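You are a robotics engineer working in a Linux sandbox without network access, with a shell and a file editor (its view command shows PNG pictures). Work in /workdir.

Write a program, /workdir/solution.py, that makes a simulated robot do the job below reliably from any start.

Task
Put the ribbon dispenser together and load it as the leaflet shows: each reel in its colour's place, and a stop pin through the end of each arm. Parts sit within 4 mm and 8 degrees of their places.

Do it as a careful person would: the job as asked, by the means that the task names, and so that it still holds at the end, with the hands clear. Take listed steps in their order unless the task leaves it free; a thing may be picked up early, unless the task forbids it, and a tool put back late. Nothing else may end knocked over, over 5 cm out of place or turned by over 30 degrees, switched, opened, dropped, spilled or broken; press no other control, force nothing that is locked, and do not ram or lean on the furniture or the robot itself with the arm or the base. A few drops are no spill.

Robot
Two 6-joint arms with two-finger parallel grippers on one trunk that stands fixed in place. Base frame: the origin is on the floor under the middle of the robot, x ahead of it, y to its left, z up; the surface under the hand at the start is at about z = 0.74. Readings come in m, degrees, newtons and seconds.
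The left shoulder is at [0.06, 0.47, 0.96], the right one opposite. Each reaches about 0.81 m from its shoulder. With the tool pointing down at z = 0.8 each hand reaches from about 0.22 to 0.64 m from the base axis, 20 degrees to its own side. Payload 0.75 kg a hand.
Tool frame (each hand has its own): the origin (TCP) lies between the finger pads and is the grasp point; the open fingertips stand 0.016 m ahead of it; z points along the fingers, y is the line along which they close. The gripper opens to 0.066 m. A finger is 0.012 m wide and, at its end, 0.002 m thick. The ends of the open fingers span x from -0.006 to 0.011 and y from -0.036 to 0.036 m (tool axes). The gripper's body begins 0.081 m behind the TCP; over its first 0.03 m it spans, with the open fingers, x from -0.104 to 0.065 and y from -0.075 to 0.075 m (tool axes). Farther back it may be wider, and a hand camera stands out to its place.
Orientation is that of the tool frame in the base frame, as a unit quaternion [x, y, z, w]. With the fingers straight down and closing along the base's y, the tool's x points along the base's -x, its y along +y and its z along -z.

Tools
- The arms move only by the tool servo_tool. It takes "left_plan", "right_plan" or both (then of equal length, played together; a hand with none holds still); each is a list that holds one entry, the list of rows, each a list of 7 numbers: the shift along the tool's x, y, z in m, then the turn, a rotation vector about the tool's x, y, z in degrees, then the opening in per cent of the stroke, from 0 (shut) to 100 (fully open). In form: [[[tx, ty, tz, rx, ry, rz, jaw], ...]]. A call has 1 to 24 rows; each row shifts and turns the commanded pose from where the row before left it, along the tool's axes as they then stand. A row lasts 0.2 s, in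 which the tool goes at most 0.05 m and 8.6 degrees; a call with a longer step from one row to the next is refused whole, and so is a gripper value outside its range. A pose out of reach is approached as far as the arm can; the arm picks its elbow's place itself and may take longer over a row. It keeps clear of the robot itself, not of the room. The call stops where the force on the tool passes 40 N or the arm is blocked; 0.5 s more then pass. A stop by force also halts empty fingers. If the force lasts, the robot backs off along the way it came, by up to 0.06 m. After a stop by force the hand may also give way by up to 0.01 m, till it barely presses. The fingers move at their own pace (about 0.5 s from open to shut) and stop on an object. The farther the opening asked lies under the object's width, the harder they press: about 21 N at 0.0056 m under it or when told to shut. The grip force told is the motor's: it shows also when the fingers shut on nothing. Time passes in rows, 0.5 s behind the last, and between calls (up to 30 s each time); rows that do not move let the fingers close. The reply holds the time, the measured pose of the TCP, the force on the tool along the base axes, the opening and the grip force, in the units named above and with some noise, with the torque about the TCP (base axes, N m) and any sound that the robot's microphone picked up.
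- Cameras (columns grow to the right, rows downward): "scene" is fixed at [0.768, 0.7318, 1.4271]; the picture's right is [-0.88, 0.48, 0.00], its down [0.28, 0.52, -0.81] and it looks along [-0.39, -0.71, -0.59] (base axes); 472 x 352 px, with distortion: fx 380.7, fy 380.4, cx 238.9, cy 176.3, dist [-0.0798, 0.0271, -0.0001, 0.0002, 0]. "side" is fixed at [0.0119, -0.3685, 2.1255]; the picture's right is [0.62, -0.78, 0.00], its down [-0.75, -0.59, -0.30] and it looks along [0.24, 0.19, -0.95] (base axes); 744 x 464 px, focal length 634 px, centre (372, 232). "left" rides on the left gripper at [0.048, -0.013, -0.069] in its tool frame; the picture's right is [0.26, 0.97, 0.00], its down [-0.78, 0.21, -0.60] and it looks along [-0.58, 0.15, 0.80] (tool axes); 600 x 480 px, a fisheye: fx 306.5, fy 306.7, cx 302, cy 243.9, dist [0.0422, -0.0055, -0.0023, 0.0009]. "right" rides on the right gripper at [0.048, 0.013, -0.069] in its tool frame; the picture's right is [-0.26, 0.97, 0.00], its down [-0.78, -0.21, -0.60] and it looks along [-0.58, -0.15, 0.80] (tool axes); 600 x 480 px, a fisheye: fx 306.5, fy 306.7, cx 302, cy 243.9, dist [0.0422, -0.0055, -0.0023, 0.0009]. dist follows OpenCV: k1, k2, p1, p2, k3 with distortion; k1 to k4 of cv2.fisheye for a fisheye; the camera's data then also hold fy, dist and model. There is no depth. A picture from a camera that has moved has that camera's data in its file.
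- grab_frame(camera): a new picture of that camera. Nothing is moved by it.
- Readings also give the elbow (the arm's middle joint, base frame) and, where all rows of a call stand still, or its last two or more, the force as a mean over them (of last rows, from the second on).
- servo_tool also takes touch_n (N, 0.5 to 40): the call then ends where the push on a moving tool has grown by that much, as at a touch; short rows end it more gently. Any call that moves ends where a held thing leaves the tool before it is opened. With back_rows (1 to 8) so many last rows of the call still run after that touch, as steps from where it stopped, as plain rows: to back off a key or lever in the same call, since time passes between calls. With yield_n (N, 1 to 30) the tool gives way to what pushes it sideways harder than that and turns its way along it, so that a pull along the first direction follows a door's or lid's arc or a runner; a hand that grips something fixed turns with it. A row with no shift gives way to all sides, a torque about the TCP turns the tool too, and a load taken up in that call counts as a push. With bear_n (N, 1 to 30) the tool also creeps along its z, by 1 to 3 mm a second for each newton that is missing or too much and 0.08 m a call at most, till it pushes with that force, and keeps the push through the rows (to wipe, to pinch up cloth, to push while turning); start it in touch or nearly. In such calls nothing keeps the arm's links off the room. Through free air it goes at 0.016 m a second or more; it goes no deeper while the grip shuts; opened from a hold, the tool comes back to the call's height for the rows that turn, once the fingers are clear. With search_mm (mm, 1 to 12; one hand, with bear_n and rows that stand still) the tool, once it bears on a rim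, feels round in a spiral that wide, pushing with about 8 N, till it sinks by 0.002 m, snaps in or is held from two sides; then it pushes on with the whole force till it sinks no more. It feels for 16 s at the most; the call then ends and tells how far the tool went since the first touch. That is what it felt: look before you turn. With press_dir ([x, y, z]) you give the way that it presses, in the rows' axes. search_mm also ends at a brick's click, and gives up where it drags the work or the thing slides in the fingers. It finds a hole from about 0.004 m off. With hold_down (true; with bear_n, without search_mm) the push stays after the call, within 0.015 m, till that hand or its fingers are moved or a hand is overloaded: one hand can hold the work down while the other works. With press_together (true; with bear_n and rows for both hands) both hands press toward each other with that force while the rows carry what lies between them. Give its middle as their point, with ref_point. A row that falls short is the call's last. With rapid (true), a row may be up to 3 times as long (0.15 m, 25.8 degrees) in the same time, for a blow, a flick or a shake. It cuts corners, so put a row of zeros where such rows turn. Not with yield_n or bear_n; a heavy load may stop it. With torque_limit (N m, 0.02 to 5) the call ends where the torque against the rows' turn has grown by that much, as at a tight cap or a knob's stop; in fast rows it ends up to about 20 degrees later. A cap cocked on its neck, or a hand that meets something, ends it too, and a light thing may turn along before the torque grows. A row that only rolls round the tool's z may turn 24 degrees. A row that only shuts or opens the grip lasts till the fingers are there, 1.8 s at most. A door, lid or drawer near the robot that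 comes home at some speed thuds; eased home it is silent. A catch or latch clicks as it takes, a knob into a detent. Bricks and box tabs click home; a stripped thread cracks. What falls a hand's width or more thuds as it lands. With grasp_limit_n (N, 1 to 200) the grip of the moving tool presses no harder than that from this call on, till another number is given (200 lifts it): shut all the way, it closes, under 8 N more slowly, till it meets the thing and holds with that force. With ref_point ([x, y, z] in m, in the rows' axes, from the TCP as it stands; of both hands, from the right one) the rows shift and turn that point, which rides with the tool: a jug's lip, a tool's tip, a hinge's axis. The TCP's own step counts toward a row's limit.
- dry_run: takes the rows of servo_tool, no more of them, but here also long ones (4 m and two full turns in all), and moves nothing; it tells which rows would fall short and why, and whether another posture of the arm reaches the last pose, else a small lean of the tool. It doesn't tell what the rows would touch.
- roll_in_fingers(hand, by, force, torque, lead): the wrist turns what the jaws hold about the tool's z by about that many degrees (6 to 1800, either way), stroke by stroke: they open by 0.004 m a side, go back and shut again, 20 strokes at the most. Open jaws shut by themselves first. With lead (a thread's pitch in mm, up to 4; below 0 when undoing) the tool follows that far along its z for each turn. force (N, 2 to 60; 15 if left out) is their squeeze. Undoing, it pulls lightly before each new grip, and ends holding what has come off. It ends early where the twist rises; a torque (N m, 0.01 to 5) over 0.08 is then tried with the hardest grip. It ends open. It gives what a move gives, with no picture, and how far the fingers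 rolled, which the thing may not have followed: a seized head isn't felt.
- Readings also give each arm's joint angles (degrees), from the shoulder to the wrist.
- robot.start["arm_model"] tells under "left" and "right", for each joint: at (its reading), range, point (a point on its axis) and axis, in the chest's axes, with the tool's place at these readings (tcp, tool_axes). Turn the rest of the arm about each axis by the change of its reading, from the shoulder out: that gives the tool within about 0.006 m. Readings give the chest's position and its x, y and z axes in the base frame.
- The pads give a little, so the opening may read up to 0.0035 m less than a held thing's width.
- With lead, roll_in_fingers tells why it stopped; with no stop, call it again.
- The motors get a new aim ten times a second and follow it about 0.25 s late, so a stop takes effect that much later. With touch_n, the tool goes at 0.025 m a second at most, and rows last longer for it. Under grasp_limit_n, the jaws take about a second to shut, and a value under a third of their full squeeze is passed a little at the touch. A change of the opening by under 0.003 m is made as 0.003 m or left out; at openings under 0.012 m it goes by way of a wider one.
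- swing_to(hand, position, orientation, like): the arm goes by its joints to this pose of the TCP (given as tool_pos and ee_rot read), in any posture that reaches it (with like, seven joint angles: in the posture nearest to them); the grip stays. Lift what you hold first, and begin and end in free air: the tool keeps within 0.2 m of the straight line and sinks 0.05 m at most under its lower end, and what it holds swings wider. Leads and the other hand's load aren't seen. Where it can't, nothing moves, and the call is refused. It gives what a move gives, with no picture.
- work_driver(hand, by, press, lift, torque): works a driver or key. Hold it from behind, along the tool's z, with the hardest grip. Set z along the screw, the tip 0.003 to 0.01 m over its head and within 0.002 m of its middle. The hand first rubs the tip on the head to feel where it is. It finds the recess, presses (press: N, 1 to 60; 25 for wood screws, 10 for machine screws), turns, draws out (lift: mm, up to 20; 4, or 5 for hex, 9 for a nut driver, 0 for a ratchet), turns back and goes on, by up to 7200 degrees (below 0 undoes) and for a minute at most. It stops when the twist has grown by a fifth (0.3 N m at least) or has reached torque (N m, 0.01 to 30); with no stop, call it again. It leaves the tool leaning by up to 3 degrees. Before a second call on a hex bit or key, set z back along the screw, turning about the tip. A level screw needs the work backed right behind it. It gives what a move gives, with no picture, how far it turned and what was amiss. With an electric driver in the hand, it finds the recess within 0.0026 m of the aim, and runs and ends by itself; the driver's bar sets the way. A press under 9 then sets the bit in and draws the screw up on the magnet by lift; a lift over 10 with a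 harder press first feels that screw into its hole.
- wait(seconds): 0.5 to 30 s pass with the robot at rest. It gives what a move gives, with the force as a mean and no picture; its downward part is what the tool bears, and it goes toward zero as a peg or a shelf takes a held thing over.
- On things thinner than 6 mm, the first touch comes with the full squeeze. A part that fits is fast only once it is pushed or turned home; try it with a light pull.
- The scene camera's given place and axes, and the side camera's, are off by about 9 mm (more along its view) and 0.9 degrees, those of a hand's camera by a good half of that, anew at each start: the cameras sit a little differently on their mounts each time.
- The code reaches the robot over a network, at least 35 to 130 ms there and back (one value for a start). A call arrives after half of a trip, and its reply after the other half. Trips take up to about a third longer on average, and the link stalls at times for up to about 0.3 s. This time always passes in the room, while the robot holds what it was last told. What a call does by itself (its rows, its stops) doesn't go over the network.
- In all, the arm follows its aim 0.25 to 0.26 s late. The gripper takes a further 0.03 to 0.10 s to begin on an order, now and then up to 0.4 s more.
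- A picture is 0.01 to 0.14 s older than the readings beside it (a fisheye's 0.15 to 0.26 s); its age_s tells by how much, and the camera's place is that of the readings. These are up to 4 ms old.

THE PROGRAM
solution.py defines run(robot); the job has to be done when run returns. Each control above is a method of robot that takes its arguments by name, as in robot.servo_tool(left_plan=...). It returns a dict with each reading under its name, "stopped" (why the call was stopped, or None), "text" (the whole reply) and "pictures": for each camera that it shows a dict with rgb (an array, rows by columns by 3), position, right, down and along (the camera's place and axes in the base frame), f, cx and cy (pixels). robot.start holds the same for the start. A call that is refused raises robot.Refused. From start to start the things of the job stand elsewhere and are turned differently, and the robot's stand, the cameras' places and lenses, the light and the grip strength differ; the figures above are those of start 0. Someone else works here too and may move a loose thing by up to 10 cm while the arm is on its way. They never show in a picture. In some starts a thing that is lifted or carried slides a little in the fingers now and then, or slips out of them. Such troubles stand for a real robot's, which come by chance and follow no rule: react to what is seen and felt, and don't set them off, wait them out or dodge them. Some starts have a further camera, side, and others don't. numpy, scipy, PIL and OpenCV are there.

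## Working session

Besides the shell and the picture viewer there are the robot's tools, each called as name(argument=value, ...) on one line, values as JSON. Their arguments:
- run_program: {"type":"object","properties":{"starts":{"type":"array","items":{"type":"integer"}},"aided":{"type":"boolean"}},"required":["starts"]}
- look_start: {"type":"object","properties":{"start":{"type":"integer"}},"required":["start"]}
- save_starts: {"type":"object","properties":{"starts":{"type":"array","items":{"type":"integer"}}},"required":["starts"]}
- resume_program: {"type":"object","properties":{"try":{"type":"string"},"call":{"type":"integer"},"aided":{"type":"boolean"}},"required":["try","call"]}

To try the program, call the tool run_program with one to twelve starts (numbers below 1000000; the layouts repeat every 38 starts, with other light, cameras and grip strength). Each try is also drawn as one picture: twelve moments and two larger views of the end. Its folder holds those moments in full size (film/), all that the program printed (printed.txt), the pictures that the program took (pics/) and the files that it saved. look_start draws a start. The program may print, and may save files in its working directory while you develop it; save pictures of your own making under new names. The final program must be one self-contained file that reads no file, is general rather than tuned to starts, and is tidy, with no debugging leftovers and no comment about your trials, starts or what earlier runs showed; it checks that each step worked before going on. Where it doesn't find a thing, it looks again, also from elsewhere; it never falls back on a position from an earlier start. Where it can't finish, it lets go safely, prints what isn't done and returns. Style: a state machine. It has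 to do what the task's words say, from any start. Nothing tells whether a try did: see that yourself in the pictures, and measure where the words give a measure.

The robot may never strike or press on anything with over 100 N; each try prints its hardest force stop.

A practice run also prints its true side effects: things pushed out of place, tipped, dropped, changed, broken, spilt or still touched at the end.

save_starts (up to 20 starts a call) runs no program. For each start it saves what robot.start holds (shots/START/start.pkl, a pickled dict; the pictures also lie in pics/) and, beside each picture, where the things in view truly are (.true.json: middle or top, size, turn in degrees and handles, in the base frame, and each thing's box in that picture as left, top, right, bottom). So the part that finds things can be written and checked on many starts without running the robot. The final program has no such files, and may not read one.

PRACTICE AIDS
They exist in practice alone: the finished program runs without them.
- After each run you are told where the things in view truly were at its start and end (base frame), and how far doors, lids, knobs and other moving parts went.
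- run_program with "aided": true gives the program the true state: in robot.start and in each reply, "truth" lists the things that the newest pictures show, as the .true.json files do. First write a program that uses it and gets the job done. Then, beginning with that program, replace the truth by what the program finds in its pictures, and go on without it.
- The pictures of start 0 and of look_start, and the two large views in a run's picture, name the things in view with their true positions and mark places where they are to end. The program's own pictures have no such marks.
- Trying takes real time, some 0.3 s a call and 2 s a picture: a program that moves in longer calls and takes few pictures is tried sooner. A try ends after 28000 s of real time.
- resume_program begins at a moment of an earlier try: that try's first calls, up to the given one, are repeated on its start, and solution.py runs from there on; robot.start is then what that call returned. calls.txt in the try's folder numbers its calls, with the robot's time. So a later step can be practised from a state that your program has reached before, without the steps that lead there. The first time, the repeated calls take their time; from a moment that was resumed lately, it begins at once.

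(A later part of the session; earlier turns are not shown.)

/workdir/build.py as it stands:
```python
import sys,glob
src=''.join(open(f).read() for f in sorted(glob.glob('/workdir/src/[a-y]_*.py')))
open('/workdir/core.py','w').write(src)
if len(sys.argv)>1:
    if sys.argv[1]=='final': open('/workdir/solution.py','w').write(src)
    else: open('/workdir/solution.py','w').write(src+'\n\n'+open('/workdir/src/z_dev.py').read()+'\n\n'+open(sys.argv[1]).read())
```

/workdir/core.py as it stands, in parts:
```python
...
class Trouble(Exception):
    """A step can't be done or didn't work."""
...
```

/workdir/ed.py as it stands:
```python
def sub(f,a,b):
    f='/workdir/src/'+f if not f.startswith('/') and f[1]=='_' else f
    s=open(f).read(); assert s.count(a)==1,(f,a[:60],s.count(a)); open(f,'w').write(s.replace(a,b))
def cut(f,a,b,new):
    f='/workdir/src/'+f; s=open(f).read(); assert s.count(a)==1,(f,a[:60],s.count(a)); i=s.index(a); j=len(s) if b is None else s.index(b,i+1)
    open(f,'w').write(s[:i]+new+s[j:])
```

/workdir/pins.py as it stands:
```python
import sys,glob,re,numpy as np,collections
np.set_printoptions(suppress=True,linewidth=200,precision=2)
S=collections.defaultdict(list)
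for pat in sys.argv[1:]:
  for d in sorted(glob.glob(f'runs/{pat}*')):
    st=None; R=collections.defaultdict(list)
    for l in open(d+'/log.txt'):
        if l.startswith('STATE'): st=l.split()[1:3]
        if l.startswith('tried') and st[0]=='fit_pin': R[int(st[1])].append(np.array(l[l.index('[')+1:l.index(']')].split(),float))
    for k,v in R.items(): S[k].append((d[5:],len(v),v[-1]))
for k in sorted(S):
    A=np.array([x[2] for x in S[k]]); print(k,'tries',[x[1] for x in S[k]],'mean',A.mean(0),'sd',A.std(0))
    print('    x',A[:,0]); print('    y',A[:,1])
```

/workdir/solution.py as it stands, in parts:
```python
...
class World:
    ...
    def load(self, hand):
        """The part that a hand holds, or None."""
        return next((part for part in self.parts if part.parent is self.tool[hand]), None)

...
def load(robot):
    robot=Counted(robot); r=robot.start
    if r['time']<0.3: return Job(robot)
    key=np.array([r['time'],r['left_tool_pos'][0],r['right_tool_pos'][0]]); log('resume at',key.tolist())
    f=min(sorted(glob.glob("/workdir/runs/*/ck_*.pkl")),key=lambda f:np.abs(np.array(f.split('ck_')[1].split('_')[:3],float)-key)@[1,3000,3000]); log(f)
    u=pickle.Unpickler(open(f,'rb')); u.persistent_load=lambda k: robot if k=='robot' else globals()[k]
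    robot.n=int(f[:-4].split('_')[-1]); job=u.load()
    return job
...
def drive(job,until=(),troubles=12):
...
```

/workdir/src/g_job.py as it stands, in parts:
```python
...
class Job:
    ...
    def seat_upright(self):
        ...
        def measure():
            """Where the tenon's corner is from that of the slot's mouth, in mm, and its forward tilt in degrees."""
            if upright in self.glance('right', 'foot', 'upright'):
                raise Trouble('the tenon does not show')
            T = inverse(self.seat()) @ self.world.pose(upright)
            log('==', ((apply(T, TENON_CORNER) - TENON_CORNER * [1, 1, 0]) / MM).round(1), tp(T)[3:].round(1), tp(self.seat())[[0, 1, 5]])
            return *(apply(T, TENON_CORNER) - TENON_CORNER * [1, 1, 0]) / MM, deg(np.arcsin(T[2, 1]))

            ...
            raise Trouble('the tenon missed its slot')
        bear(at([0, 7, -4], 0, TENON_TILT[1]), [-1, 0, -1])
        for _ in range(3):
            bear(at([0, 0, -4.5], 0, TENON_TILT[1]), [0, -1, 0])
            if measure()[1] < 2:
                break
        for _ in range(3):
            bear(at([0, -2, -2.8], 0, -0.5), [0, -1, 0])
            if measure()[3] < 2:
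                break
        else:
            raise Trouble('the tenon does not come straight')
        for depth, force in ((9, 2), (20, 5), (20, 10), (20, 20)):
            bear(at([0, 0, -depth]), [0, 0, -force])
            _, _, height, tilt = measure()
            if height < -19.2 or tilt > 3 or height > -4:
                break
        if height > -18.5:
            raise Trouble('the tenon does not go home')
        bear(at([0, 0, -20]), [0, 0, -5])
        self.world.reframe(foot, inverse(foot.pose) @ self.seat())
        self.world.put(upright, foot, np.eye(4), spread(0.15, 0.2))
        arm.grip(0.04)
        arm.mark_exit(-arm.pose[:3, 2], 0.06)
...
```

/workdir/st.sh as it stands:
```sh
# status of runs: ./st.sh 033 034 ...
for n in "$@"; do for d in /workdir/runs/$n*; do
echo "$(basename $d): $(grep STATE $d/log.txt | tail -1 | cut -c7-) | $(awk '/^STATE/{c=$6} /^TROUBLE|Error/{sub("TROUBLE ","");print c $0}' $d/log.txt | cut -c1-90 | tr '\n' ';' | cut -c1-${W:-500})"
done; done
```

```bash
cd /workdir && cat > exp.py <<'E'
def run(robot):
    job=load(robot); drive(job, until=('take_reel',))
E
python3 build.py && python3 build.py exp.py && python3 -c "import ast;ast.parse(open('solution.py').read());print('ok')" && grep STATE runs/042_start24/log.txt | head -8; grep STATE runs/042_start28/log.txt | head -6; grep STATE runs/040_start7/log.txt | head -6
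```

```text
ok
STATE survey 0 at call 1, t=1.1, cpu=1
STATE place_foot 0 at call 33, t=70.9, cpu=20
STATE search 0 at call 38, t=80.2, cpu=21
STATE place_foot 0 at call 43, t=94.9, cpu=23
STATE place_foot 0 at call 56, t=116.0, cpu=24
STATE place_foot 0 at call 69, t=141.0, cpu=26
STATE take_upright 0 at call 70, t=142.1, cpu=26
STATE seat_upright 0 at call 81, t=157.8, cpu=27
STATE survey 0 at call 1, t=1.1, cpu=1
STATE search 0 at call 33, t=70.6, cpu=17
STATE place_foot 0 at call 37, t=77.5, cpu=18
STATE place_foot 0 at call 51, t=104.7, cpu=19
STATE take_upright 0 at call 52, t=105.8, cpu=19
STATE seat_upright 0 at call 65, t=123.8, cpu=20
STATE survey 0 at call 1, t=1.1, cpu=1
STATE place_foot 0 at call 33, t=58.6, cpu=32
STATE place_foot 0 at call 46, t=86.1, cpu=33
STATE take_upright 0 at call 47, t=87.5, cpu=33
STATE seat_upright 0 at call 58, t=108.8, cpu=35
STATE seat_upright 0 at call 75, t=144.9, cpu=37
```

resume_program(try="042_start24", call=70)

```text
start 24: the program ran to its end; ended at 218 s after 51 calls; force stops 0; side effects: none; picture: runs/043_start24/film.png
truly, at the start (base frame, m): dispenser foot middle [0.443, -0.006, 0.754], turned -51.0 degrees; dispenser upright middle [0.502, 0.314, 0.81], turned -87.0 degrees; ribbon reel middle [0.387, 0.393, 0.77], turned -87.0 degrees; ribbon reel middle [0.297, -0.413, 0.77], turned -91.0 degrees; ribbon reel middle [0.308, 0.302, 0.77], turned -87.0 degrees; ribbon reel middle [0.381, -0.415, 0.77], turned -91.0 degrees; ribbon reel middle [0.314, 0.216, 0.77], turned -87.0 degrees; ribbon reel middle [0.301, -0.241, 0.77], turned -91.0 degrees; ribbon reel middle [0.303, 0.388, 0.77], turned -87.0 degrees; ribbon reel middle [0.397, 0.221, 0.77], turned -87.0 degrees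; ribbon reel middle [0.405, -0.338, 0.77], turned -168.0 degrees; ribbon reel middle [0.385, -0.243, 0.77], turned -91.0 degrees; stop pin middle [0.523, -0.256, 0.761], turned -91.0 degrees; stop pin middle [0.522, -0.306, 0.761], turned -91.0 degrees; stop pin middle [0.521, -0.356, 0.761], turned -91.0 degrees; stop pin middle [0.52, -0.406, 0.761], turned -91.0 degrees
truly, at the end (base frame, m): dispenser foot middle [0.361, 0.0, 0.754], turned -90.0 degrees; dispenser upright middle [0.361, 0.0, 0.814], turned -89.0 degrees; ribbon reel middle [0.387, 0.393, 0.77], turned -87.0 degrees; ribbon reel middle [0.297, -0.413, 0.77], turned -91.0 degrees; ribbon reel middle [0.308, 0.302, 0.77], turned -87.0 degrees; ribbon reel middle [0.381, -0.415, 0.77], turned -91.0 degrees; ribbon reel middle [0.314, 0.216, 0.77], turned -87.0 degrees; ribbon reel middle [0.301, -0.241, 0.77], turned -91.0 degrees; ribbon reel middle [0.303, 0.388, 0.77], turned -87.0 degrees; ribbon reel middle [0.397, 0.221, 0.771], turned -87.0 degrees; ribbon reel middle [0.405, -0.338, 0.77], turned -168.0 degrees; ribbon reel middle [0.385, -0.243, 0.77], turned -91.0 degrees; stop pin middle [0.523, -0.256, 0.761], turned -91.0 degrees; stop pin middle [0.522, -0.306, 0.761], turned -91.0 degrees; stop pin middle [0.521, -0.356, 0.761], turned -91.0 degrees; stop pin middle [0.52, -0.406, 0.761], turned -91.0 degrees
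undone: ['cream', 'teal', 'pink', 'brown', 'first pin', 'second pin', 'yellow', 'green', 'orange', 'blue', 'red', 'purple', 'third pin', 'fourth pin']
```

resume_program(try="042_start28", call=52)

```text
start 28: the program ran to its end; ended at 235 s after 82 calls; force stops 0; side effects: none; picture: runs/044_start28/film.png
truly, at the start (base frame, m): dispenser foot middle [0.453, -0.003, 0.754], turned -22.0 degrees; dispenser upright middle [0.494, 0.339, 0.81], turned -90.0 degrees; ribbon reel middle [0.383, 0.425, 0.77], turned -90.0 degrees; ribbon reel middle [0.314, -0.363, 0.77], turned -90.0 degrees; ribbon reel middle [0.274, 0.339, 0.77], turned -158.0 degrees; ribbon reel middle [0.398, -0.362, 0.77], turned -90.0 degrees; ribbon reel middle [0.3, 0.253, 0.77], turned -90.0 degrees; ribbon reel middle [0.313, -0.191, 0.77], turned -90.0 degrees; ribbon reel middle [0.299, 0.425, 0.77], turned -90.0 degrees; ribbon reel middle [0.384, 0.253, 0.77], turned -90.0 degrees; ribbon reel middle [0.384, -0.278, 0.77], turned -67.0 degrees; ribbon reel middle [0.397, -0.19, 0.77], turned -90.0 degrees; stop pin middle [0.536, -0.2, 0.761], turned -90.0 degrees; stop pin middle [0.536, -0.25, 0.761], turned -90.0 degrees; stop pin middle [0.537, -0.3, 0.761], turned -90.0 degrees; stop pin middle [0.537, -0.35, 0.761], turned -90.0 degrees
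truly, at the end (base frame, m): dispenser foot middle [0.353, 0.003, 0.754], turned -87.0 degrees; dispenser upright middle [0.353, 0.003, 0.814], turned -87.0 degrees; ribbon reel middle [0.383, 0.425, 0.77], turned -90.0 degrees; ribbon reel middle [0.314, -0.363, 0.77], turned -90.0 degrees; ribbon reel middle [0.274, 0.339, 0.77], turned -158.0 degrees; ribbon reel middle [0.398, -0.362, 0.77], turned -90.0 degrees; ribbon reel middle [0.3, 0.253, 0.77], turned -90.0 degrees; ribbon reel middle [0.313, -0.191, 0.77], turned -90.0 degrees; ribbon reel middle [0.299, 0.425, 0.77], turned -90.0 degrees; ribbon reel middle [0.384, 0.253, 0.77], turned -90.0 degrees; ribbon reel middle [0.384, -0.278, 0.77], turned -67.0 degrees; ribbon reel middle [0.397, -0.19, 0.77], turned -90.0 degrees; stop pin middle [0.536, -0.2, 0.761], turned -90.0 degrees; stop pin middle [0.536, -0.25, 0.761], turned -90.0 degrees; stop pin middle [0.537, -0.3, 0.761], turned -90.0 degrees; stop pin middle [0.537, -0.35, 0.761], turned -90.0 degrees
undone: ['cream', 'teal', 'pink', 'brown', 'first pin', 'second pin', 'yellow', 'green', 'orange', 'blue', 'red', 'purple', 'third pin', 'fourth pin']
```

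resume_program(try="040_start7", call=47)

```text
start 7: the program ran to its end; ended at 163 s after 49 calls; force stops 0; side effects: none; picture: runs/045_start7/film.png
truly, at the start (base frame, m): dispenser foot middle [0.457, 0.042, 0.754], turned -167.0 degrees; dispenser upright middle [0.493, 0.36, 0.81], turned -91.0 degrees; ribbon reel middle [0.385, 0.449, 0.77], turned -91.0 degrees; ribbon reel middle [0.299, -0.33, 0.77], turned -97.0 degrees; ribbon reel middle [0.299, 0.364, 0.77], turned -91.0 degrees; ribbon reel middle [0.382, -0.34, 0.77], turned -97.0 degrees; ribbon reel middle [0.297, 0.278, 0.77], turned -91.0 degrees; ribbon reel middle [0.321, -0.159, 0.77], turned -97.0 degrees; ribbon reel middle [0.301, 0.45, 0.77], turned -91.0 degrees; ribbon reel middle [0.381, 0.277, 0.77], turned -91.0 degrees; ribbon reel middle [0.402, -0.265, 0.77], turned -150.0 degrees; ribbon reel middle [0.404, -0.17, 0.77], turned -97.0 degrees; stop pin middle [0.541, -0.198, 0.761], turned -97.0 degrees; stop pin middle [0.534, -0.248, 0.761], turned -97.0 degrees; stop pin middle [0.528, -0.297, 0.761], turned -97.0 degrees; stop pin middle [0.522, -0.347, 0.761], turned -97.0 degrees
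truly, at the end (base frame, m): dispenser foot middle [0.353, 0.011, 0.754], turned -91.0 degrees; dispenser upright middle [0.353, 0.011, 0.814], turned -92.0 degrees; ribbon reel middle [0.385, 0.449, 0.77], turned -91.0 degrees; ribbon reel middle [0.299, -0.33, 0.77], turned -97.0 degrees; ribbon reel middle [0.299, 0.364, 0.77], turned -91.0 degrees; ribbon reel middle [0.382, -0.34, 0.77], turned -97.0 degrees; ribbon reel middle [0.297, 0.278, 0.77], turned -91.0 degrees; ribbon reel middle [0.321, -0.159, 0.77], turned -97.0 degrees; ribbon reel middle [0.301, 0.45, 0.77], turned -91.0 degrees; ribbon reel middle [0.381, 0.277, 0.771], turned -91.0 degrees; ribbon reel middle [0.402, -0.265, 0.77], turned -150.0 degrees; ribbon reel middle [0.404, -0.17, 0.77], turned -97.0 degrees; stop pin middle [0.541, -0.198, 0.761], turned -97.0 degrees; stop pin middle [0.534, -0.248, 0.761], turned -97.0 degrees; stop pin middle [0.528, -0.297, 0.761], turned -97.0 degrees; stop pin middle [0.522, -0.347, 0.761], turned -97.0 degrees
undone: ['cream', 'teal', 'pink', 'brown', 'first pin', 'second pin', 'yellow', 'green', 'orange', 'blue', 'red', 'purple', 'third pin', 'fourth pin']
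```

```bash
cd /workdir && for r in 043_start24 044_start28 045_start7; do echo "== $r"; grep -E "^==|TROUBLE|STATE|in hand" runs/$r/log.txt | cut -c1-200; done
```

```text
== 043_start24
STATE take_upright 0 at call 71, t=143.2, cpu=1
in hand [-1.07 -0.13 -0.93 -0.19  0.78  0.44] 0.0176
STATE seat_upright 0 at call 82, t=159.2, cpu=3
== [-1.1  7.9 -3.2] [10.9 -9.7 -0.1] [363.42  -3.67 -89.08]
== [-1.4  1.6 -4.6] [11.2  0.3 -0.3] [363.14  -3.41 -88.99]
== [ 0.2 -0.8 -1.8] [ 0.4  0.3 -0. ] [363.31  -2.65 -89.23]
== [-0.2 -0.  -8.2] [ 0.4  0.4 -0.2] [363.29  -2.55 -89.24]
== [ -0.8   0.8 -20.2] [ 0.1 -0.   0.4] [363.21  -2.66 -89.3 ]
STATE take_reel 0 at call 121, t=217.7, cpu=9
== 044_start28
STATE take_upright 0 at call 53, t=106.9, cpu=1
in hand [ 1.73 -0.41 -0.06 -0.61 -1.4  -0.32] 0.0176
STATE seat_upright 0 at call 65, t=124.4, cpu=2
== [-0.5  5.9 -3.4] [11.  -8.9  0.1] [353.28  -2.67 -86.22]
== [-0.5  1.2 -6.3] [11.5  0.7  0.4] [353.07  -0.18 -86.45]
== [-0.7  0.6 -6. ] [3.  0.8 0.1] [353.     0.07 -86.51]
== [-1.1  0.5 -4.7] [ 2.6  0.6 -0.4] [352.91  -0.03 -86.44]
== [-1.1  0.4 -4.5] [ 2.1  0.4 -0. ] [352.86   0.07 -86.45]
TROUBLE seat_upright 0 the tenon does not come straight
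STATE seat_upright 0 at call 95, t=179.4, cpu=12
== [-0.4  5.6 -3.6] [10.7 -9.2  0.5] [352.56   2.13 -86.73]
== [-0.7  1.5 -7.2] [11.6  0.7  0. ] [352.2    3.49 -86.94]
== [-0.8  0.3 -6. ] [ 3.5  0.8 -0.3] [352.27   3.85 -87.02]
== [-1.   0.3 -6.2] [ 2.   0.4 -0.3] [352.2    3.72 -86.97]
== [-1.   0.4 -6.1] [ 1.9  0.5 -0.3] [352.05   3.85 -87.  ]
== [ -1.3   0.3 -12.2] [ 0.5  0.1 -0.4] [352.1    3.63 -86.89]
== [ -0.7   0.7 -19.6] [0.2 0.2 0. ] [352.     3.6  -86.96]
STATE take_reel 0 at call 134, t=235.2, cpu=21
== 045_start7
STATE take_upright 0 at call 48, t=88.5, cpu=1
in hand [-0.42 -0.87 -1.69  0.25 -0.06 -0.28] 0.0176
STATE seat_upright 0 at call 59, t=105.2, cpu=3
== [-0.4  5.6 -4.1] [11.1 -9.4  0.4] [352.24  10.41 -90.92]
== [-0.2  1.6 -8.6] [11.4  0.8  0.4] [351.72  12.53 -91.33]
== [-0.7  0.4 -6.6] [ 2.2  0.8 -0.2] [351.71  12.43 -91.33]
== [-0.2 -0.8 -4.9] [ 0.1  0.2 -0.1] [351.59  12.44 -91.32]
== [ -0.7   0.3 -12.4] [ 1.2  0.3 -0. ] [351.56  12.41 -91.35]
== [ -0.5   0.3 -19.8] [ 0.1  0.4 -0.2] [351.68  12.18 -91.37]
STATE take_reel 0 at call 96, t=162.9, cpu=10
```

```bash
cd /workdir && cat > e_tmp.py <<'E'
from ed import *
sub('g_job.py','''            if measure()[3] < 2:
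                break
        else:
            raise Trouble('the tenon does not come straight')''','''            tilt = measure()[3]
            if tilt < 2:
                break
        if tilt > 3.5:
            raise Trouble('the tenon does not come straight')''')
sub('g_job.py','if height < -19.2 or tilt > 3 or height > -4:','if height < -19.2 or tilt > 3.5 or height > -4:')
E
python3 e_tmp.py && cat > exp.py <<'E'
def run(robot):
    job=load(robot); drive(job)
E
python3 build.py && python3 build.py exp.py && python3 -c "import solution;print('ok')"
```

```text
ok
```

run_program(starts=[26,29,31,32,33,34,35,36,37])

```text
start 26: the program ran to its end; ended at 1180 s after 780 calls; force stops 0; side effects: none; picture: runs/046_start26/film.png
truly, at the start (base frame, m): dispenser foot middle [0.451, -0.062, 0.754], turned 87.0 degrees; dispenser upright middle [0.508, 0.246, 0.81], turned -83.0 degrees; ribbon reel middle [0.389, 0.319, 0.77], turned -83.0 degrees; ribbon reel middle [0.294, -0.428, 0.77], turned -98.0 degrees; ribbon reel middle [0.341, 0.226, 0.77], turned 61.0 degrees; ribbon reel middle [0.377, -0.44, 0.77], turned -98.0 degrees; ribbon reel middle [0.325, 0.139, 0.77], turned -83.0 degrees; ribbon reel middle [0.318, -0.258, 0.77], turned -98.0 degrees; ribbon reel middle [0.305, 0.309, 0.77], turned -83.0 degrees; ribbon reel middle [0.409, 0.148, 0.77], turned -83.0 degrees; ribbon reel middle [0.306, -0.343, 0.77], turned -98.0 degrees; ribbon reel middle [0.401, -0.269, 0.77], turned -98.0 degrees; stop pin middle [0.537, -0.3, 0.761], turned -98.0 degrees; stop pin middle [0.53, -0.349, 0.761], turned -98.0 degrees; stop pin middle [0.523, -0.399, 0.761], turned -98.0 degrees; stop pin middle [0.516, -0.448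, 0.761], turned -98.0 degrees
truly, at the end (base frame, m): dispenser foot middle [0.381, -0.028, 0.754], turned 88.0 degrees; dispenser upright middle [0.381, -0.028, 0.814], turned -92.0 degrees; ribbon reel middle [0.332, -0.004, 0.81], turned 178.0 degrees; ribbon reel middle [0.333, 0.021, 0.81], turned -2.0 degrees; ribbon reel middle [0.334, 0.045, 0.81], turned -2.0 degrees; ribbon reel middle [0.33, -0.048, 0.81], turned -2.0 degrees; ribbon reel middle [0.329, -0.073, 0.81], turned -2.0 degrees; ribbon reel middle [0.328, -0.098, 0.81], turned -2.0 degrees; ribbon reel middle [0.431, -0.009, 0.855], turned 178.0 degrees; ribbon reel middle [0.433, 0.016, 0.855], turned 178.0 degrees; ribbon reel middle [0.43, -0.052, 0.855], turned -2.0 degrees; ribbon reel middle [0.429, -0.077, 0.855], turned -2.0 degrees; stop pin middle [0.433, 0.037, 0.864], turned -65.0 degrees; stop pin middle [0.335, 0.067, 0.819], turned 23.0 degrees; stop pin middle [0.428, -0.098, 0.864], turned 30.0 degrees; stop pin middle [0.327, -0.119, 0.819], turned -61.0 degrees
undone: []

start 29: the program ran to its end; ended at 1246 s after 751 calls; force stops 0; side effects: none; picture: runs/046_start29/film.png
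truly, at the start (base frame, m): dispenser foot middle [0.495, 0.009, 0.754], turned 19.0 degrees; dispenser upright middle [0.638, 0.332, 0.806], turned -9.0 degrees; ribbon reel middle [0.444, 0.424, 0.77], turned -94.0 degrees; ribbon reel middle [0.345, -0.355, 0.77], turned -94.0 degrees; ribbon reel middle [0.355, 0.344, 0.77], turned -94.0 degrees; ribbon reel middle [0.429, -0.362, 0.77], turned -94.0 degrees; ribbon reel middle [0.349, 0.258, 0.77], turned -94.0 degrees; ribbon reel middle [0.358, -0.184, 0.77], turned -94.0 degrees; ribbon reel middle [0.361, 0.429, 0.77], turned -94.0 degrees; ribbon reel middle [0.433, 0.252, 0.77], turned -94.0 degrees; ribbon reel middle [0.352, -0.27, 0.77], turned -94.0 degrees; ribbon reel middle [0.442, -0.19, 0.77], turned -94.0 degrees; stop pin middle [0.58, -0.211, 0.761], turned -94.0 degrees; stop pin middle [0.576, -0.261, 0.761], turned -94.0 degrees; stop pin middle [0.572, -0.311, 0.761], turned -94.0 degrees; stop pin middle [0.569, -0.361, 0.761], turned -94.0 degrees
truly, at the end (base frame, m): dispenser foot middle [0.397, -0.009, 0.754], turned 89.0 degrees; dispenser upright middle [0.397, -0.009, 0.814], turned -91.0 degrees; ribbon reel middle [0.347, 0.014, 0.81], turned 179.0 degrees; ribbon reel middle [0.348, 0.039, 0.81], turned -1.0 degrees; ribbon reel middle [0.348, 0.064, 0.81], turned 179.0 degrees; ribbon reel middle [0.347, -0.029, 0.81], turned -1.0 degrees; ribbon reel middle [0.346, -0.055, 0.81], turned 180.0 degrees; ribbon reel middle [0.346, -0.08, 0.81], turned 0.0 degrees; ribbon reel middle [0.447, 0.012, 0.855], turned 179.0 degrees; ribbon reel middle [0.448, 0.037, 0.855], turned 179.0 degrees; ribbon reel middle [0.447, -0.031, 0.855], turned -1.0 degrees; ribbon reel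 middle [0.446, -0.056, 0.855], turned -1.0 degrees; stop pin middle [0.448, 0.058, 0.864], turned -64.0 degrees; stop pin middle [0.349, 0.085, 0.819], turned 4.0 degrees; stop pin middle [0.346, -0.101, 0.819], turned -56.0 degrees; stop pin middle [0.446, -0.077, 0.864], turned -55.0 degrees
undone: []

start 31: the program ran to its end; ended at 1872 s after 1307 calls; force stops 0; side effects: none; picture: runs/046_start31/film.png
truly, at the start (base frame, m): dispenser foot middle [0.455, 0.054, 0.754], turned 17.0 degrees; dispenser upright middle [0.494, 0.356, 0.81], turned -96.0 degrees; ribbon reel middle [0.393, 0.452, 0.77], turned -96.0 degrees; ribbon reel middle [0.307, -0.371, 0.77], turned -90.0 degrees; ribbon reel middle [0.346, 0.386, 0.77], turned -91.0 degrees; ribbon reel middle [0.391, -0.371, 0.77], turned -90.0 degrees; ribbon reel middle [0.293, 0.289, 0.77], turned -96.0 degrees; ribbon reel middle [0.307, -0.199, 0.77], turned -90.0 degrees; ribbon reel middle [0.31, 0.46, 0.77], turned -96.0 degrees; ribbon reel middle [0.376, 0.281, 0.77], turned -96.0 degrees; ribbon reel middle [0.412, -0.285, 0.77], turned -9.0 degrees; ribbon reel middle [0.391, -0.199, 0.77], turned -90.0 degrees; stop pin middle [0.53, -0.21, 0.761], turned -90.0 degrees; stop pin middle [0.53, -0.26, 0.761], turned -90.0 degrees; stop pin middle [0.53, -0.31, 0.761], turned -90.0 degrees; stop pin middle [0.53, -0.36, 0.761], turned -90.0 degrees
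truly, at the end (base frame, m): dispenser foot middle [0.34, 0.001, 0.754], turned 85.0 degrees; dispenser upright middle [0.34, 0.001, 0.814], turned -95.0 degrees; ribbon reel middle [0.292, 0.027, 0.81], turned 175.0 degrees; ribbon reel middle [0.294, 0.052, 0.81], turned -5.0 degrees; ribbon reel middle [0.296, 0.077, 0.81], turned 175.0 degrees; ribbon reel middle [0.288, -0.016, 0.81], turned -5.0 degrees; ribbon reel middle [0.286, -0.041, 0.81], turned -5.0 degrees; ribbon reel middle [0.284, -0.066, 0.81], turned -5.0 degrees; ribbon reel middle [0.391, 0.019, 0.855], turned 175.0 degrees; ribbon reel middle [0.393, 0.044, 0.855], turned 175.0 degrees; ribbon reel middle [0.388, -0.024, 0.855], turned 175.0 degrees; ribbon reel middle [0.386, -0.049, 0.855], turned -5.0 degrees; stop pin middle [0.385, -0.07, 0.864], turned -4.0 degrees; stop pin middle [0.283, -0.088, 0.819], turned 6.0 degrees; stop pin middle [0.395, 0.065, 0.864], turned 17.0 degrees; stop pin middle [0.297, 0.098, 0.819], turned 26.0 degrees
undone: []

start 32: the program ran to its end; ended at 1137 s after 735 calls; force stops 0; side effects: none; picture: runs/046_start32/film.png
truly, at the start (base frame, m): dispenser foot middle [0.459, -0.039, 0.754], turned -111.0 degrees; dispenser upright middle [0.498, 0.312, 0.81], turned -94.0 degrees; ribbon reel middle [0.394, 0.406, 0.77], turned -94.0 degrees; ribbon reel middle [0.319, -0.446, 0.77], turned -82.0 degrees; ribbon reel middle [0.338, 0.318, 0.77], turned 41.0 degrees; ribbon reel middle [0.402, -0.434, 0.77], turned -82.0 degrees; ribbon reel middle [0.299, 0.24, 0.77], turned -94.0 degrees; ribbon reel middle [0.294, -0.276, 0.77], turned -82.0 degrees; ribbon reel middle [0.31, 0.411, 0.77], turned -94.0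 degrees; ribbon reel middle [0.382, 0.234, 0.77], turned -94.0 degrees; ribbon reel middle [0.42, -0.356, 0.77], turned -93.0 degrees; ribbon reel middle [0.377, -0.264, 0.77], turned -82.0 degrees; stop pin middle [0.517, -0.255, 0.761], turned -82.0 degrees; stop pin middle [0.524, -0.305, 0.761], turned -82.0 degrees; stop pin middle [0.531, -0.354, 0.761], turned -82.0 degrees; stop pin middle [0.538, -0.404, 0.761], turned -82.0 degrees
truly, at the end (base frame, m): dispenser foot middle [0.343, 0.003, 0.754], turned -94.0 degrees; dispenser upright middle [0.343, 0.003, 0.814], turned -94.0 degrees; ribbon reel middle [0.295, 0.028, 0.81], turned 176.0 degrees; ribbon reel middle [0.296, 0.053, 0.81], turned -4.0 degrees; ribbon reel middle [0.298, 0.078, 0.81], turned -4.0 degrees; ribbon reel middle [0.292, -0.015, 0.81], turned -4.0 degrees; ribbon reel middle [0.29, -0.04, 0.81], turned -4.0 degrees; ribbon reel middle [0.289, -0.065, 0.81], turned -3.0 degrees; ribbon reel middle [0.394, 0.021, 0.855], turned 176.0 degrees; ribbon reel middle [0.396, 0.046, 0.855], turned 176.0 degrees; ribbon reel middle [0.392, -0.022, 0.855], turned -4.0 degrees; ribbon reel middle [0.39, -0.047, 0.855], turned -4.0 degrees; stop pin middle [0.397, 0.067, 0.864], turned -62.0 degrees; stop pin middle [0.3, 0.099, 0.819], turned -54.0 degrees; stop pin middle [0.287, -0.086, 0.819], turned -46.0 degrees; reel and pin board middle [0.422, -0.344, 0.749], turned -82.0 degrees
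undone: []

start 33: the program ran to its end; ended at 1306 s after 832 calls; force stops 0; side effects: none; picture: runs/046_start33/film.png
truly, at the start (base frame, m): dispenser foot middle [0.45, 0.037, 0.754], turned 134.0 degrees; dispenser upright middle [0.489, 0.341, 0.81], turned -94.0 degrees; ribbon reel middle [0.385, 0.434, 0.77], turned -94.0 degrees; ribbon reel middle [0.318, -0.375, 0.77], turned -87.0 degrees; ribbon reel middle [0.282, 0.354, 0.77], turned 47.0 degrees; ribbon reel middle [0.402, -0.37, 0.77], turned -87.0 degrees; ribbon reel middle [0.29, 0.268, 0.77], turned -94.0 degrees; ribbon reel middle [0.309, -0.203, 0.77], turned -87.0 degrees; ribbon reel middle [0.302, 0.44, 0.77], turned -94.0 degrees; ribbon reel middle [0.374, 0.263, 0.77], turned -94.0 degrees; ribbon reel middle [0.313, -0.289, 0.77], turned -87.0 degrees; ribbon reel middle [0.392, -0.198, 0.77], turned -87.0 degrees; stop pin middle [0.532, -0.202, 0.761], turned -87.0 degrees; stop pin middle [0.535, -0.251, 0.761], turned -87.0 degrees; stop pin middle [0.537, -0.301, 0.761], turned -87.0 degrees; stop pin middle [0.54, -0.351, 0.761], turned -87.0 degrees
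truly, at the end (base frame, m): dispenser foot middle [0.346, 0.006, 0.754], turned 91.0 degrees; dispenser upright middle [0.346, 0.006, 0.814], turned -89.0 degrees; ribbon reel middle [0.296, 0.027, 0.81], turned -179.0 degrees; ribbon reel middle [0.296, 0.052, 0.81], turned 1.0 degrees; ribbon reel middle [0.295, 0.077, 0.81], turned 1.0 degrees; ribbon reel middle [0.297, -0.016, 0.81], turned 1.0 degrees; ribbon reel middle [0.297, -0.041, 0.81], turned 1.0 degrees; ribbon reel middle [0.297, -0.066, 0.81], turned 1.0 degrees; ribbon reel middle [0.396, 0.028, 0.855], turned -179.0 degrees; ribbon reel middle [0.396, 0.053, 0.855], turned -179.0 degrees; ribbon reel middle [0.397, -0.016, 0.855], turned 1.0 degrees; ribbon reel middle [0.397, -0.041, 0.855], turned 1.0 degrees; stop pin middle [0.296, 0.098, 0.819], turned 14.0 degrees; stop pin middle [0.396, -0.061, 0.864], turned -57.0 degrees; stop pin middle [0.297, -0.088, 0.819], turned 24.0 degrees; stop pin middle [0.395, 0.074, 0.864], turned 34.0 degrees
undone: []

start 34: the program ran to its end; ended at 1202 s after 791 calls; force stops 0; side effects: none; picture: runs/046_start34/film.png
truly, at the start (base frame, m): dispenser foot middle [0.525, -0.01, 0.754], turned -174.0 degrees; dispenser upright middle [0.49, 0.238, 0.81], turned -90.0 degrees; ribbon reel middle [0.38, 0.323, 0.77], turned -90.0 degrees; ribbon reel middle [0.312, -0.473, 0.77], turned -86.0 degrees; ribbon reel middle [0.328, 0.233, 0.77], turned -71.0 degrees; ribbon reel middle [0.396, -0.468, 0.77], turned -86.0 degrees; ribbon reel middle [0.296, 0.151, 0.77], turned -90.0 degrees; ribbon reel middle [0.302, -0.302, 0.77], turned -86.0 degrees; ribbon reel middle [0.296, 0.323, 0.77], turned -90.0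 degrees; ribbon reel middle [0.38, 0.151, 0.77], turned -90.0 degrees; ribbon reel middle [0.371, -0.382, 0.77], turned 87.0 degrees; ribbon reel middle [0.386, -0.296, 0.77], turned -86.0 degrees; stop pin middle [0.525, -0.299, 0.761], turned -86.0 degrees; stop pin middle [0.528, -0.349, 0.761], turned -86.0 degrees; stop pin middle [0.531, -0.399, 0.761], turned -86.0 degrees; stop pin middle [0.534, -0.449, 0.761], turned -86.0 degrees
truly, at the end (base frame, m): dispenser foot middle [0.341, -0.019, 0.754], turned -91.0 degrees; dispenser upright middle [0.341, -0.019, 0.814], turned -91.0 degrees; ribbon reel middle [0.292, 0.003, 0.81], turned 179.0 degrees; ribbon reel middle [0.292, 0.028, 0.81], turned 179.0 degrees; ribbon reel middle [0.292, 0.053, 0.81], turned 179.0 degrees; ribbon reel middle [0.291, -0.04, 0.81], turned -1.0 degrees; ribbon reel middle [0.291, -0.065, 0.81], turned 179.0 degrees; ribbon reel middle [0.29, -0.09, 0.81], turned -1.0 degrees; ribbon reel middle [0.391, 0.002, 0.855], turned 179.0 degrees; ribbon reel middle [0.392, 0.027, 0.855], turned 179.0 degrees; ribbon reel middle [0.391, -0.041, 0.855], turned 179.0 degrees; ribbon reel middle [0.39, -0.066, 0.855], turned -1.0 degrees; stop pin middle [0.39, -0.087, 0.864], turned -57.0 degrees; stop pin middle [0.29, -0.112, 0.819], turned -47.0 degrees; stop pin middle [0.292, 0.075, 0.819], turned -48.0 degrees; stop pin middle [0.392, 0.048, 0.864], turned 42.0 degrees
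undone: []

start 35: the program ran to its end; ended at 1195 s after 764 calls; force stops 0; side effects: none; picture: runs/046_start35/film.png
truly, at the start (base frame, m): dispenser foot middle [0.45, -0.06, 0.754], turned -105.0 degrees; dispenser upright middle [0.508, 0.332, 0.81], turned -85.0 degrees; ribbon reel middle [0.391, 0.407, 0.77], turned -85.0 degrees; ribbon reel middle [0.317, -0.434, 0.77], turned -86.0 degrees; ribbon reel middle [0.315, 0.314, 0.77], turned -85.0 degrees; ribbon reel middle [0.401, -0.429, 0.77], turned -86.0 degrees; ribbon reel middle [0.323, 0.228, 0.77], turned -85.0 degrees; ribbon reel middle [0.305, -0.263, 0.77], turned -86.0 degrees; ribbon reel middle [0.307, 0.4, 0.77], turned -85.0 degrees; ribbon reel middle [0.407, 0.236, 0.77], turned -85.0 degrees; ribbon reel middle [0.409, -0.35, 0.77], turned 124.0 degrees; ribbon reel middle [0.389, -0.257, 0.77], turned -86.0 degrees; stop pin middle [0.528, -0.258, 0.761], turned -86.0 degrees; stop pin middle [0.532, -0.308, 0.761], turned -86.0 degrees; stop pin middle [0.535, -0.358, 0.761], turned -86.0 degrees; stop pin middle [0.539, -0.408, 0.761], turned -86.0 degrees
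truly, at the end (base frame, m): dispenser foot middle [0.368, -0.002, 0.754], turned -94.0 degrees; dispenser upright middle [0.368, -0.003, 0.814], turned -94.0 degrees; ribbon reel middle [0.32, 0.022, 0.81], turned 176.0 degrees; ribbon reel middle [0.321, 0.047, 0.81], turned 176.0 degrees; ribbon reel middle [0.323, 0.073, 0.81], turned 176.0 degrees; ribbon reel middle [0.317, -0.021, 0.81], turned -4.0 degrees; ribbon reel middle [0.315, -0.046, 0.81], turned 176.0 degrees; ribbon reel middle [0.314, -0.071, 0.81], turned -4.0 degrees; ribbon reel middle [0.419, 0.016, 0.855], turned 176.0 degrees; ribbon reel middle [0.421, 0.041, 0.855], turned 176.0 degrees; ribbon reel middle [0.417, -0.027, 0.855], turned 176.0 degrees; ribbon reel middle [0.415, -0.052, 0.855], turned -4.0 degrees; stop pin middle [0.423, 0.062, 0.864], turned 22.0 degrees; stop pin middle [0.414, -0.073, 0.864], turned 23.0 degrees; stop pin middle [0.312, -0.093, 0.819], turned 31.0 degrees; stop pin middle [0.324, 0.094, 0.819], turned 41.0 degrees
undone: []

start 36: the program ran to its end; ended at 1265 s after 815 calls; force stops 0; side effects: none; picture: runs/046_start36/film.png
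truly, at the start (base frame, m): dispenser foot middle [0.49, 0.068, 0.754], turned 47.0 degrees; dispenser upright middle [0.554, 0.381, 0.81], turned -87.0 degrees; ribbon reel middle [0.439, 0.46, 0.77], turned -87.0 degrees; ribbon reel middle [0.347, -0.355, 0.77], turned -90.0 degrees; ribbon reel middle [0.361, 0.369, 0.77], turned -87.0 degrees; ribbon reel middle [0.431, -0.356, 0.77], turned -90.0 degrees; ribbon reel middle [0.366, 0.284, 0.77], turned -87.0 degrees; ribbon reel middle [0.348, -0.183, 0.77], turned -90.0 degrees; ribbon reel middle [0.355, 0.455, 0.77], turned -87.0 degrees; ribbon reel middle [0.45, 0.289, 0.77], turned -87.0 degrees; ribbon reel middle [0.321, -0.27, 0.77], turned -48.0 degrees; ribbon reel middle [0.432, -0.184, 0.77], turned -90.0 degrees; stop pin middle [0.571, -0.196, 0.761], turned -90.0 degrees; stop pin middle [0.571, -0.246, 0.761], turned -90.0 degrees; stop pin middle [0.57, -0.296, 0.761], turned -90.0 degrees; stop pin middle [0.57, -0.346, 0.761], turned -90.0 degrees
truly, at the end (base frame, m): dispenser foot middle [0.408, -0.005, 0.754], turned 87.0 degrees; dispenser upright middle [0.408, -0.005, 0.814], turned -93.0 degrees; ribbon reel middle [0.359, 0.02, 0.81], turned 177.0 degrees; ribbon reel middle [0.361, 0.045, 0.81], turned -3.0 degrees; ribbon reel middle [0.362, 0.07, 0.81], turned 177.0 degrees; ribbon reel middle [0.357, -0.023, 0.81], turned -3.0 degrees; ribbon reel middle [0.356, -0.049, 0.81], turned 177.0 degrees; ribbon reel middle [0.354, -0.074, 0.81], turned -2.0 degrees; ribbon reel middle [0.459, 0.014, 0.855], turned 177.0 degrees; ribbon reel middle [0.461, 0.039, 0.855], turned 177.0 degrees; ribbon reel middle [0.457, -0.029, 0.855], turned -3.0 degrees; ribbon reel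 middle [0.455, -0.054, 0.855], turned -3.0 degrees; stop pin middle [0.353, -0.095, 0.819], turned -47.0 degrees; stop pin middle [0.363, 0.091, 0.819], turned 6.0 degrees; stop pin middle [0.461, 0.06, 0.864], turned 29.0 degrees; reel board middle [0.478, 0.377, 0.749], turned -86.0 degrees
undone: []

start 37: the program ran to its end; ended at 1270 s after 797 calls; force stops 0; side effects: none; picture: runs/046_start37/film.png
truly, at the start (base frame, m): dispenser foot middle [0.494, -0.002, 0.754], turned 68.0 degrees; dispenser upright middle [0.551, 0.352, 0.81], turned -91.0 degrees; ribbon reel middle [0.442, 0.44, 0.77], turned -91.0 degrees; ribbon reel middle [0.357, -0.371, 0.77], turned -90.0 degrees; ribbon reel middle [0.33, 0.356, 0.77], turned 88.0 degrees; ribbon reel middle [0.441, -0.371, 0.77], turned -90.0 degrees; ribbon reel middle [0.355, 0.269, 0.77], turned -91.0 degrees; ribbon reel middle [0.357, -0.199, 0.77], turned -90.0 degrees; ribbon reel middle [0.358, 0.441, 0.77], turned -91.0 degrees; ribbon reel middle [0.439, 0.268, 0.77], turned -91.0 degrees; ribbon reel middle [0.357, -0.285, 0.77], turned -90.0 degrees; ribbon reel middle [0.441, -0.199, 0.77], turned -90.0 degrees; stop pin middle [0.58, -0.21, 0.761], turned -90.0 degrees; stop pin middle [0.58, -0.26, 0.761], turned -90.0 degrees; stop pin middle [0.58, -0.31, 0.761], turned -90.0 degrees; stop pin middle [0.58, -0.36, 0.761], turned -90.0 degrees
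truly, at the end (base frame, m): dispenser foot middle [0.41, -0.01, 0.754], turned 86.0 degrees; dispenser upright middle [0.41, -0.01, 0.814], turned -94.0 degrees; ribbon reel middle [0.362, 0.015, 0.81], turned 176.0 degrees; ribbon reel middle [0.364, 0.039, 0.81], turned -4.0 degrees; ribbon reel middle [0.365, 0.064, 0.81], turned -4.0 degrees; ribbon reel middle [0.359, -0.029, 0.81], turned -4.0 degrees; ribbon reel middle [0.357, -0.054, 0.81], turned -3.0 degrees; ribbon reel middle [0.356, -0.079, 0.81], turned -3.0 degrees; ribbon reel middle [0.462, 0.008, 0.855], turned 176.0 degrees; ribbon reel middle [0.463, 0.033, 0.855], turned 176.0 degrees; ribbon reel middle [0.459, -0.035, 0.855], turned -4.0 degrees; ribbon reel middle [0.457, -0.06, 0.855], turned -4.0 degrees; stop pin middle [0.464, 0.054, 0.864], turned 7.0 degrees; stop pin middle [0.367, 0.086, 0.819], turned -54.0 degrees; reel board middle [0.475, 0.353, 0.749], turned -91.0 degrees; reel and pin board middle [0.473, -0.286, 0.749], turned -90.0 degrees
undone: []
```

```bash
cd /workdir && W=400 ./st.sh 046; python3 pins.py 046 | cut -c1-220
```

```text
046_start26: None 13 at call 780, t=1179.9, cpu=97 | 399,take_reel 7 the green does not show where it should be;
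046_start29: None 13 at call 751, t=1246.1, cpu=102 | 
046_start31: None 13 at call 1307, t=1872.3, cpu=199 | 746,fit_pin 13 the fourth pin has stuck;862,fit_pin 13 the fourth pin has stuck;891,fit_pin 13 the fourth pin does not go into its hole;1022,fit_pin 13 the fourth pin does not go into its hole;
046_start32: None 13 at call 735, t=1137.5, cpu=92 | 
046_start33: None 13 at call 832, t=1306.2, cpu=108 | 37,place_foot 0 the foot does not show where it should be;
046_start34: None 13 at call 791, t=1201.7, cpu=101 | 608,take_reel 11 the purple does not show where it should be;
046_start35: None 13 at call 764, t=1195.3, cpu=101 | 546,take_reel 10 the red does not show where it should be;
046_start36: None 13 at call 815, t=1265.2, cpu=99 | 
046_start37: None 13 at call 797, t=1270.4, cpu=92 | 
4 tries [1, 1, 2, 1, 2, 1, 1, 1, 1] mean [ 0.05  0.15 -3.09] sd [0.42 0.19 1.51]
    x [-0.02 -0.16  0.71 -0.72  0.65 -0.28  0.13 -0.    0.1 ]
    y [ 0.1  -0.    0.19  0.18  0.26  0.34 -0.   -0.2   0.45]
5 tries [1, 1, 2, 1, 1, 1, 1, 1, 1] mean [ 0.13 -0.06 -3.19] sd [0.29 0.14 0.63]
    x [-0.07  0.4   0.01 -0.04  0.73  0.33  0.18 -0.15 -0.24]
    y [ 0.    0.01  0.06 -0.33  0.05  0.07  0.01 -0.23 -0.18]
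12 tries [1, 1, 1, 1, 1, 1, 1, 2, 1] mean [-0.   -0.05 -3.21] sd [0.39 0.24 0.7 ]
    x [-0.15 -0.18  0.76 -0.62  0.51  0.02  0.07 -0.23 -0.2 ]
    y [-0.32 -0.29  0.3  -0.1   0.16  0.03  0.27 -0.16 -0.38]
13 tries [1, 2, 37, 2, 5, 2, 2, 1, 1] mean [ 0.44 -0.18 -2.79] sd [0.12 0.11 0.75]
    x [0.44 0.46 0.56 0.26 0.53 0.6  0.24 0.49 0.41]
    y [-0.15 -0.23 -0.19 -0.17 -0.33 -0.08 -0.39 -0.04 -0.08]
```

```bash
cd /workdir && awk '/STATE take_pin 13/{f=1} f' runs/046_start31/log.txt | grep -E "STATE|TROUBLE|tried|sunk|in hand" | cut -c1-160; for s in 26 29 32 33 34 35 36 37; do echo == $s; awk '/STATE take_pin 13/{f=1} f' runs/046_start$s/log.txt | grep -E "TROUBLE|tried|sunk|in hand" | cut -c1-160; done
```

```text
STATE take_pin 13 at call 734, t=1122.3, cpu=93
in hand fourth pin 0 [-1.75 -0.27  1.62 -1.07  0.49  0.  ] 0.0112
STATE fit_pin 13 at call 746, t=1143.9, cpu=94
tried [ 0.59 -0.12 -0.86]
tried [ 0.37  1.11 -0.43]
tried [ 0.61 -0.63 -1.32]
tried [ 0.76 -0.24 -1.05]
tried [ 0.14  0.27 -0.85]
tried [ 0.65 -0.23 -1.04]
tried [ 0.53  1.24 -0.5 ]
tried [ 0.63 -0.36 -1.52]
sunk [ 0.51 -0.54 -1.51] [-0.11  0.83] 1.0
sunk [ 0.49 -0.58 -1.38] [0.08 0.53] 1.71
sunk [ 0.81 -0.57 -1.47] [ 0.09 -0.28] 1.81
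sunk [ 0.81 -0.59 -1.47] [-0.16 -0.43] 1.92
TROUBLE fit_pin 13 the fourth pin has stuck
STATE fit_pin 13 at call 862, t=1296.2, cpu=119
tried [ 0.7  -0.26 -1.5 ]
sunk [ 1.02 -0.55 -1.58] [-0.07 -0.55] 1.3
sunk [ 0.92 -0.5  -1.34] [-0.09 -0.5 ] 1.3
sunk [ 0.99 -0.54 -1.5 ] [-0.15 -0.22] 1.3
sunk [ 0.76 -0.59 -1.48] [-0.36  0.11] 1.71
TROUBLE fit_pin 13 the fourth pin has stuck
STATE fit_pin 13 at call 891, t=1328.8, cpu=125
tried [ 0.55 -0.1  -1.1 ]
tried [ 0.53  0.4  -0.89]
tried [ 0.55  0.39 -0.97]
tried [ 0.85 -0.06 -1.15]
tried [ 0.5  -0.35 -0.91]
tried [ 0.72 -0.4  -1.34]
tried [ 0.56  0.23 -1.17]
tried [ 0.42  0.12 -0.77]
tried [ 1.21  0.38 -0.7 ]
tried [ 0.33  0.47 -0.65]
TROUBLE fit_pin 13 the fourth pin does not go into its hole
STATE fit_pin 13 at call 1022, t=1497.5, cpu=150
tried [ 0.71  0.4  -1.02]
tried [ 0.89  0.97 -0.49]
tried [ 0.92 -0.36 -1.05]
tried [ 0.63  0.28 -1.19]
tried [ 0.46 -0.19 -1.09]
tried [ 0.92  0.39 -0.95]
tried [ 0.67  1.23 -0.46]
tried [ 0.57 -0.38 -0.98]
tried [ 0.86  0.12 -1.18]
tried [ 0.69 -0.16 -1.13]
TROUBLE fit_pin 13 the fourth pin does not go into its hole
STATE put_down 13 at call 1176, t=1694.2, cpu=177
STATE fit_pin 13 at call 1178, t=1696.8, cpu=177
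tried [ 0.62 -0.03 -1.09]
tried [ 0.75 -0.3  -1.14]
tried [ 0.72 -0.57 -1.16]
tried [ 0.53  0.28 -1.14]
tried [ 0.56  0.48 -0.8 ]
tried [ 0.59 -0.   -0.93]
tried [ 0.78  1.19 -0.62]
tried [ 0.56 -0.19 -2.76]
sunk [ 0.45 -0.29 -2.98] [-0.12  0.88] 1.23
sunk [ 0.62 -0.31 -3.06] [0.1  0.31] 1.7
sunk [ 0.74 -0.28 -3.06] [ 0.07 -0.05] 1.89
sunk [ 0.93 -0.33 -3.06] [-0.13 -0.26] 1.95
STATE press_pin 13 at call 1285, t=1825.5, cpu=196
STATE inspect 13 at call 1286, t=1826.6, cpu=196
STATE finish 13 at call 1304, t=1864.4, cpu=199
STATE None 13 at call 1307, t=1872.3, cpu=199
== 26
in hand fourth pin 0 [-0.73 -0.29  0.5  -0.44  1.35  0.  ] 0.0111
tried [ 0.44 -0.15 -4.  ]
sunk [ 0.46 -0.1  -7.8 ] [0.11 0.07] -0.11
sunk [  0.44  -0.38 -11.42] [ 0.04 -0.02] -0.06
== 29
in hand fourth pin 0 [ 0.54 -0.31  1.77  0.25 -0.02 -0.  ] 0.0111
tried [ 0.49  0.11 -0.17]
tried [ 0.46 -0.23 -2.46]
sunk [ 0.31 -0.18 -7.25] [-0.21 -0.03] 0.6
sunk [  0.21  -0.12 -10.28] [-0.14  0.74] 1.43
== 32
in hand fourth pin 0 [-1.01 -0.5   0.92 -0.18 -0.19 -0.  ] 0.0112
tried [ 0.72 -0.02 -1.18]
tried [ 0.26 -0.17 -1.84]
sunk [ 0.12 -0.18 -5.88] [0.3  0.18] 1.23
sunk [  0.18  -0.19 -10.43] [-0.3   0.13] 1.32
== 33
in hand fourth pin 0 [-0.96 -0.55  0.23 -0.14  0.44 -0.  ] 0.0113
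tried [ 0.9   0.73 -0.55]
tried [ 1.31  0.65 -0.6 ]
tried [ 0.61 -0.21 -1.02]
tried [ 1.28  0.59 -0.36]
tried [ 0.53 -0.33 -2.69]
sunk [ 0.1  -0.83 -2.86] [-0.24  0.98] 1.3
sunk [ 0.02 -0.39 -8.15] [-0.32 -0.31] 0.94
== 34
in hand fourth pin 0 [ 0.57 -0.3   0.59  0.06  0.03 -0.  ] 0.0111
tried [ 0.82 -0.09 -1.32]
tried [ 0.6  -0.08 -3.9 ]
sunk [ 0.45 -0.41 -7.95] [-0.33  0.03] 0.13
== 35
in hand fourth pin 0 [-0.93 -0.29  2.63 -0.18 -0.22  0.  ] 0.011
tried [ 0.65  0.05 -0.87]
tried [ 0.24 -0.39 -3.08]
sunk [ 0.07 -0.1  -6.96] [-0.05  0.45] 0.48
sunk [  0.06  -0.63 -11.5 ] [-0.23  0.07] 0.42
== 36
in hand fourth pin 0 [-0.77 -0.39  0.59  0.37  0.09  0.  ] 0.0112
tried [ 0.49 -0.04 -2.69]
sunk [ 0.39 -0.47 -5.36] [-0.23  0.19] 1.12
sunk [ 0.41 -0.42 -8.82] [0.04 0.07] 1.3
== 37
in hand fourth pin 0 [-1.13 -0.25  0.38  0.46  1.65  0.  ] 0.011
tried [ 0.41 -0.08 -1.65]
sunk [ 0.33 -0.33 -4.94] [-0.   -0.04] 0.98
sunk [ 0.2  -0.41 -7.9 ] [0.1  0.01] 1.02
```

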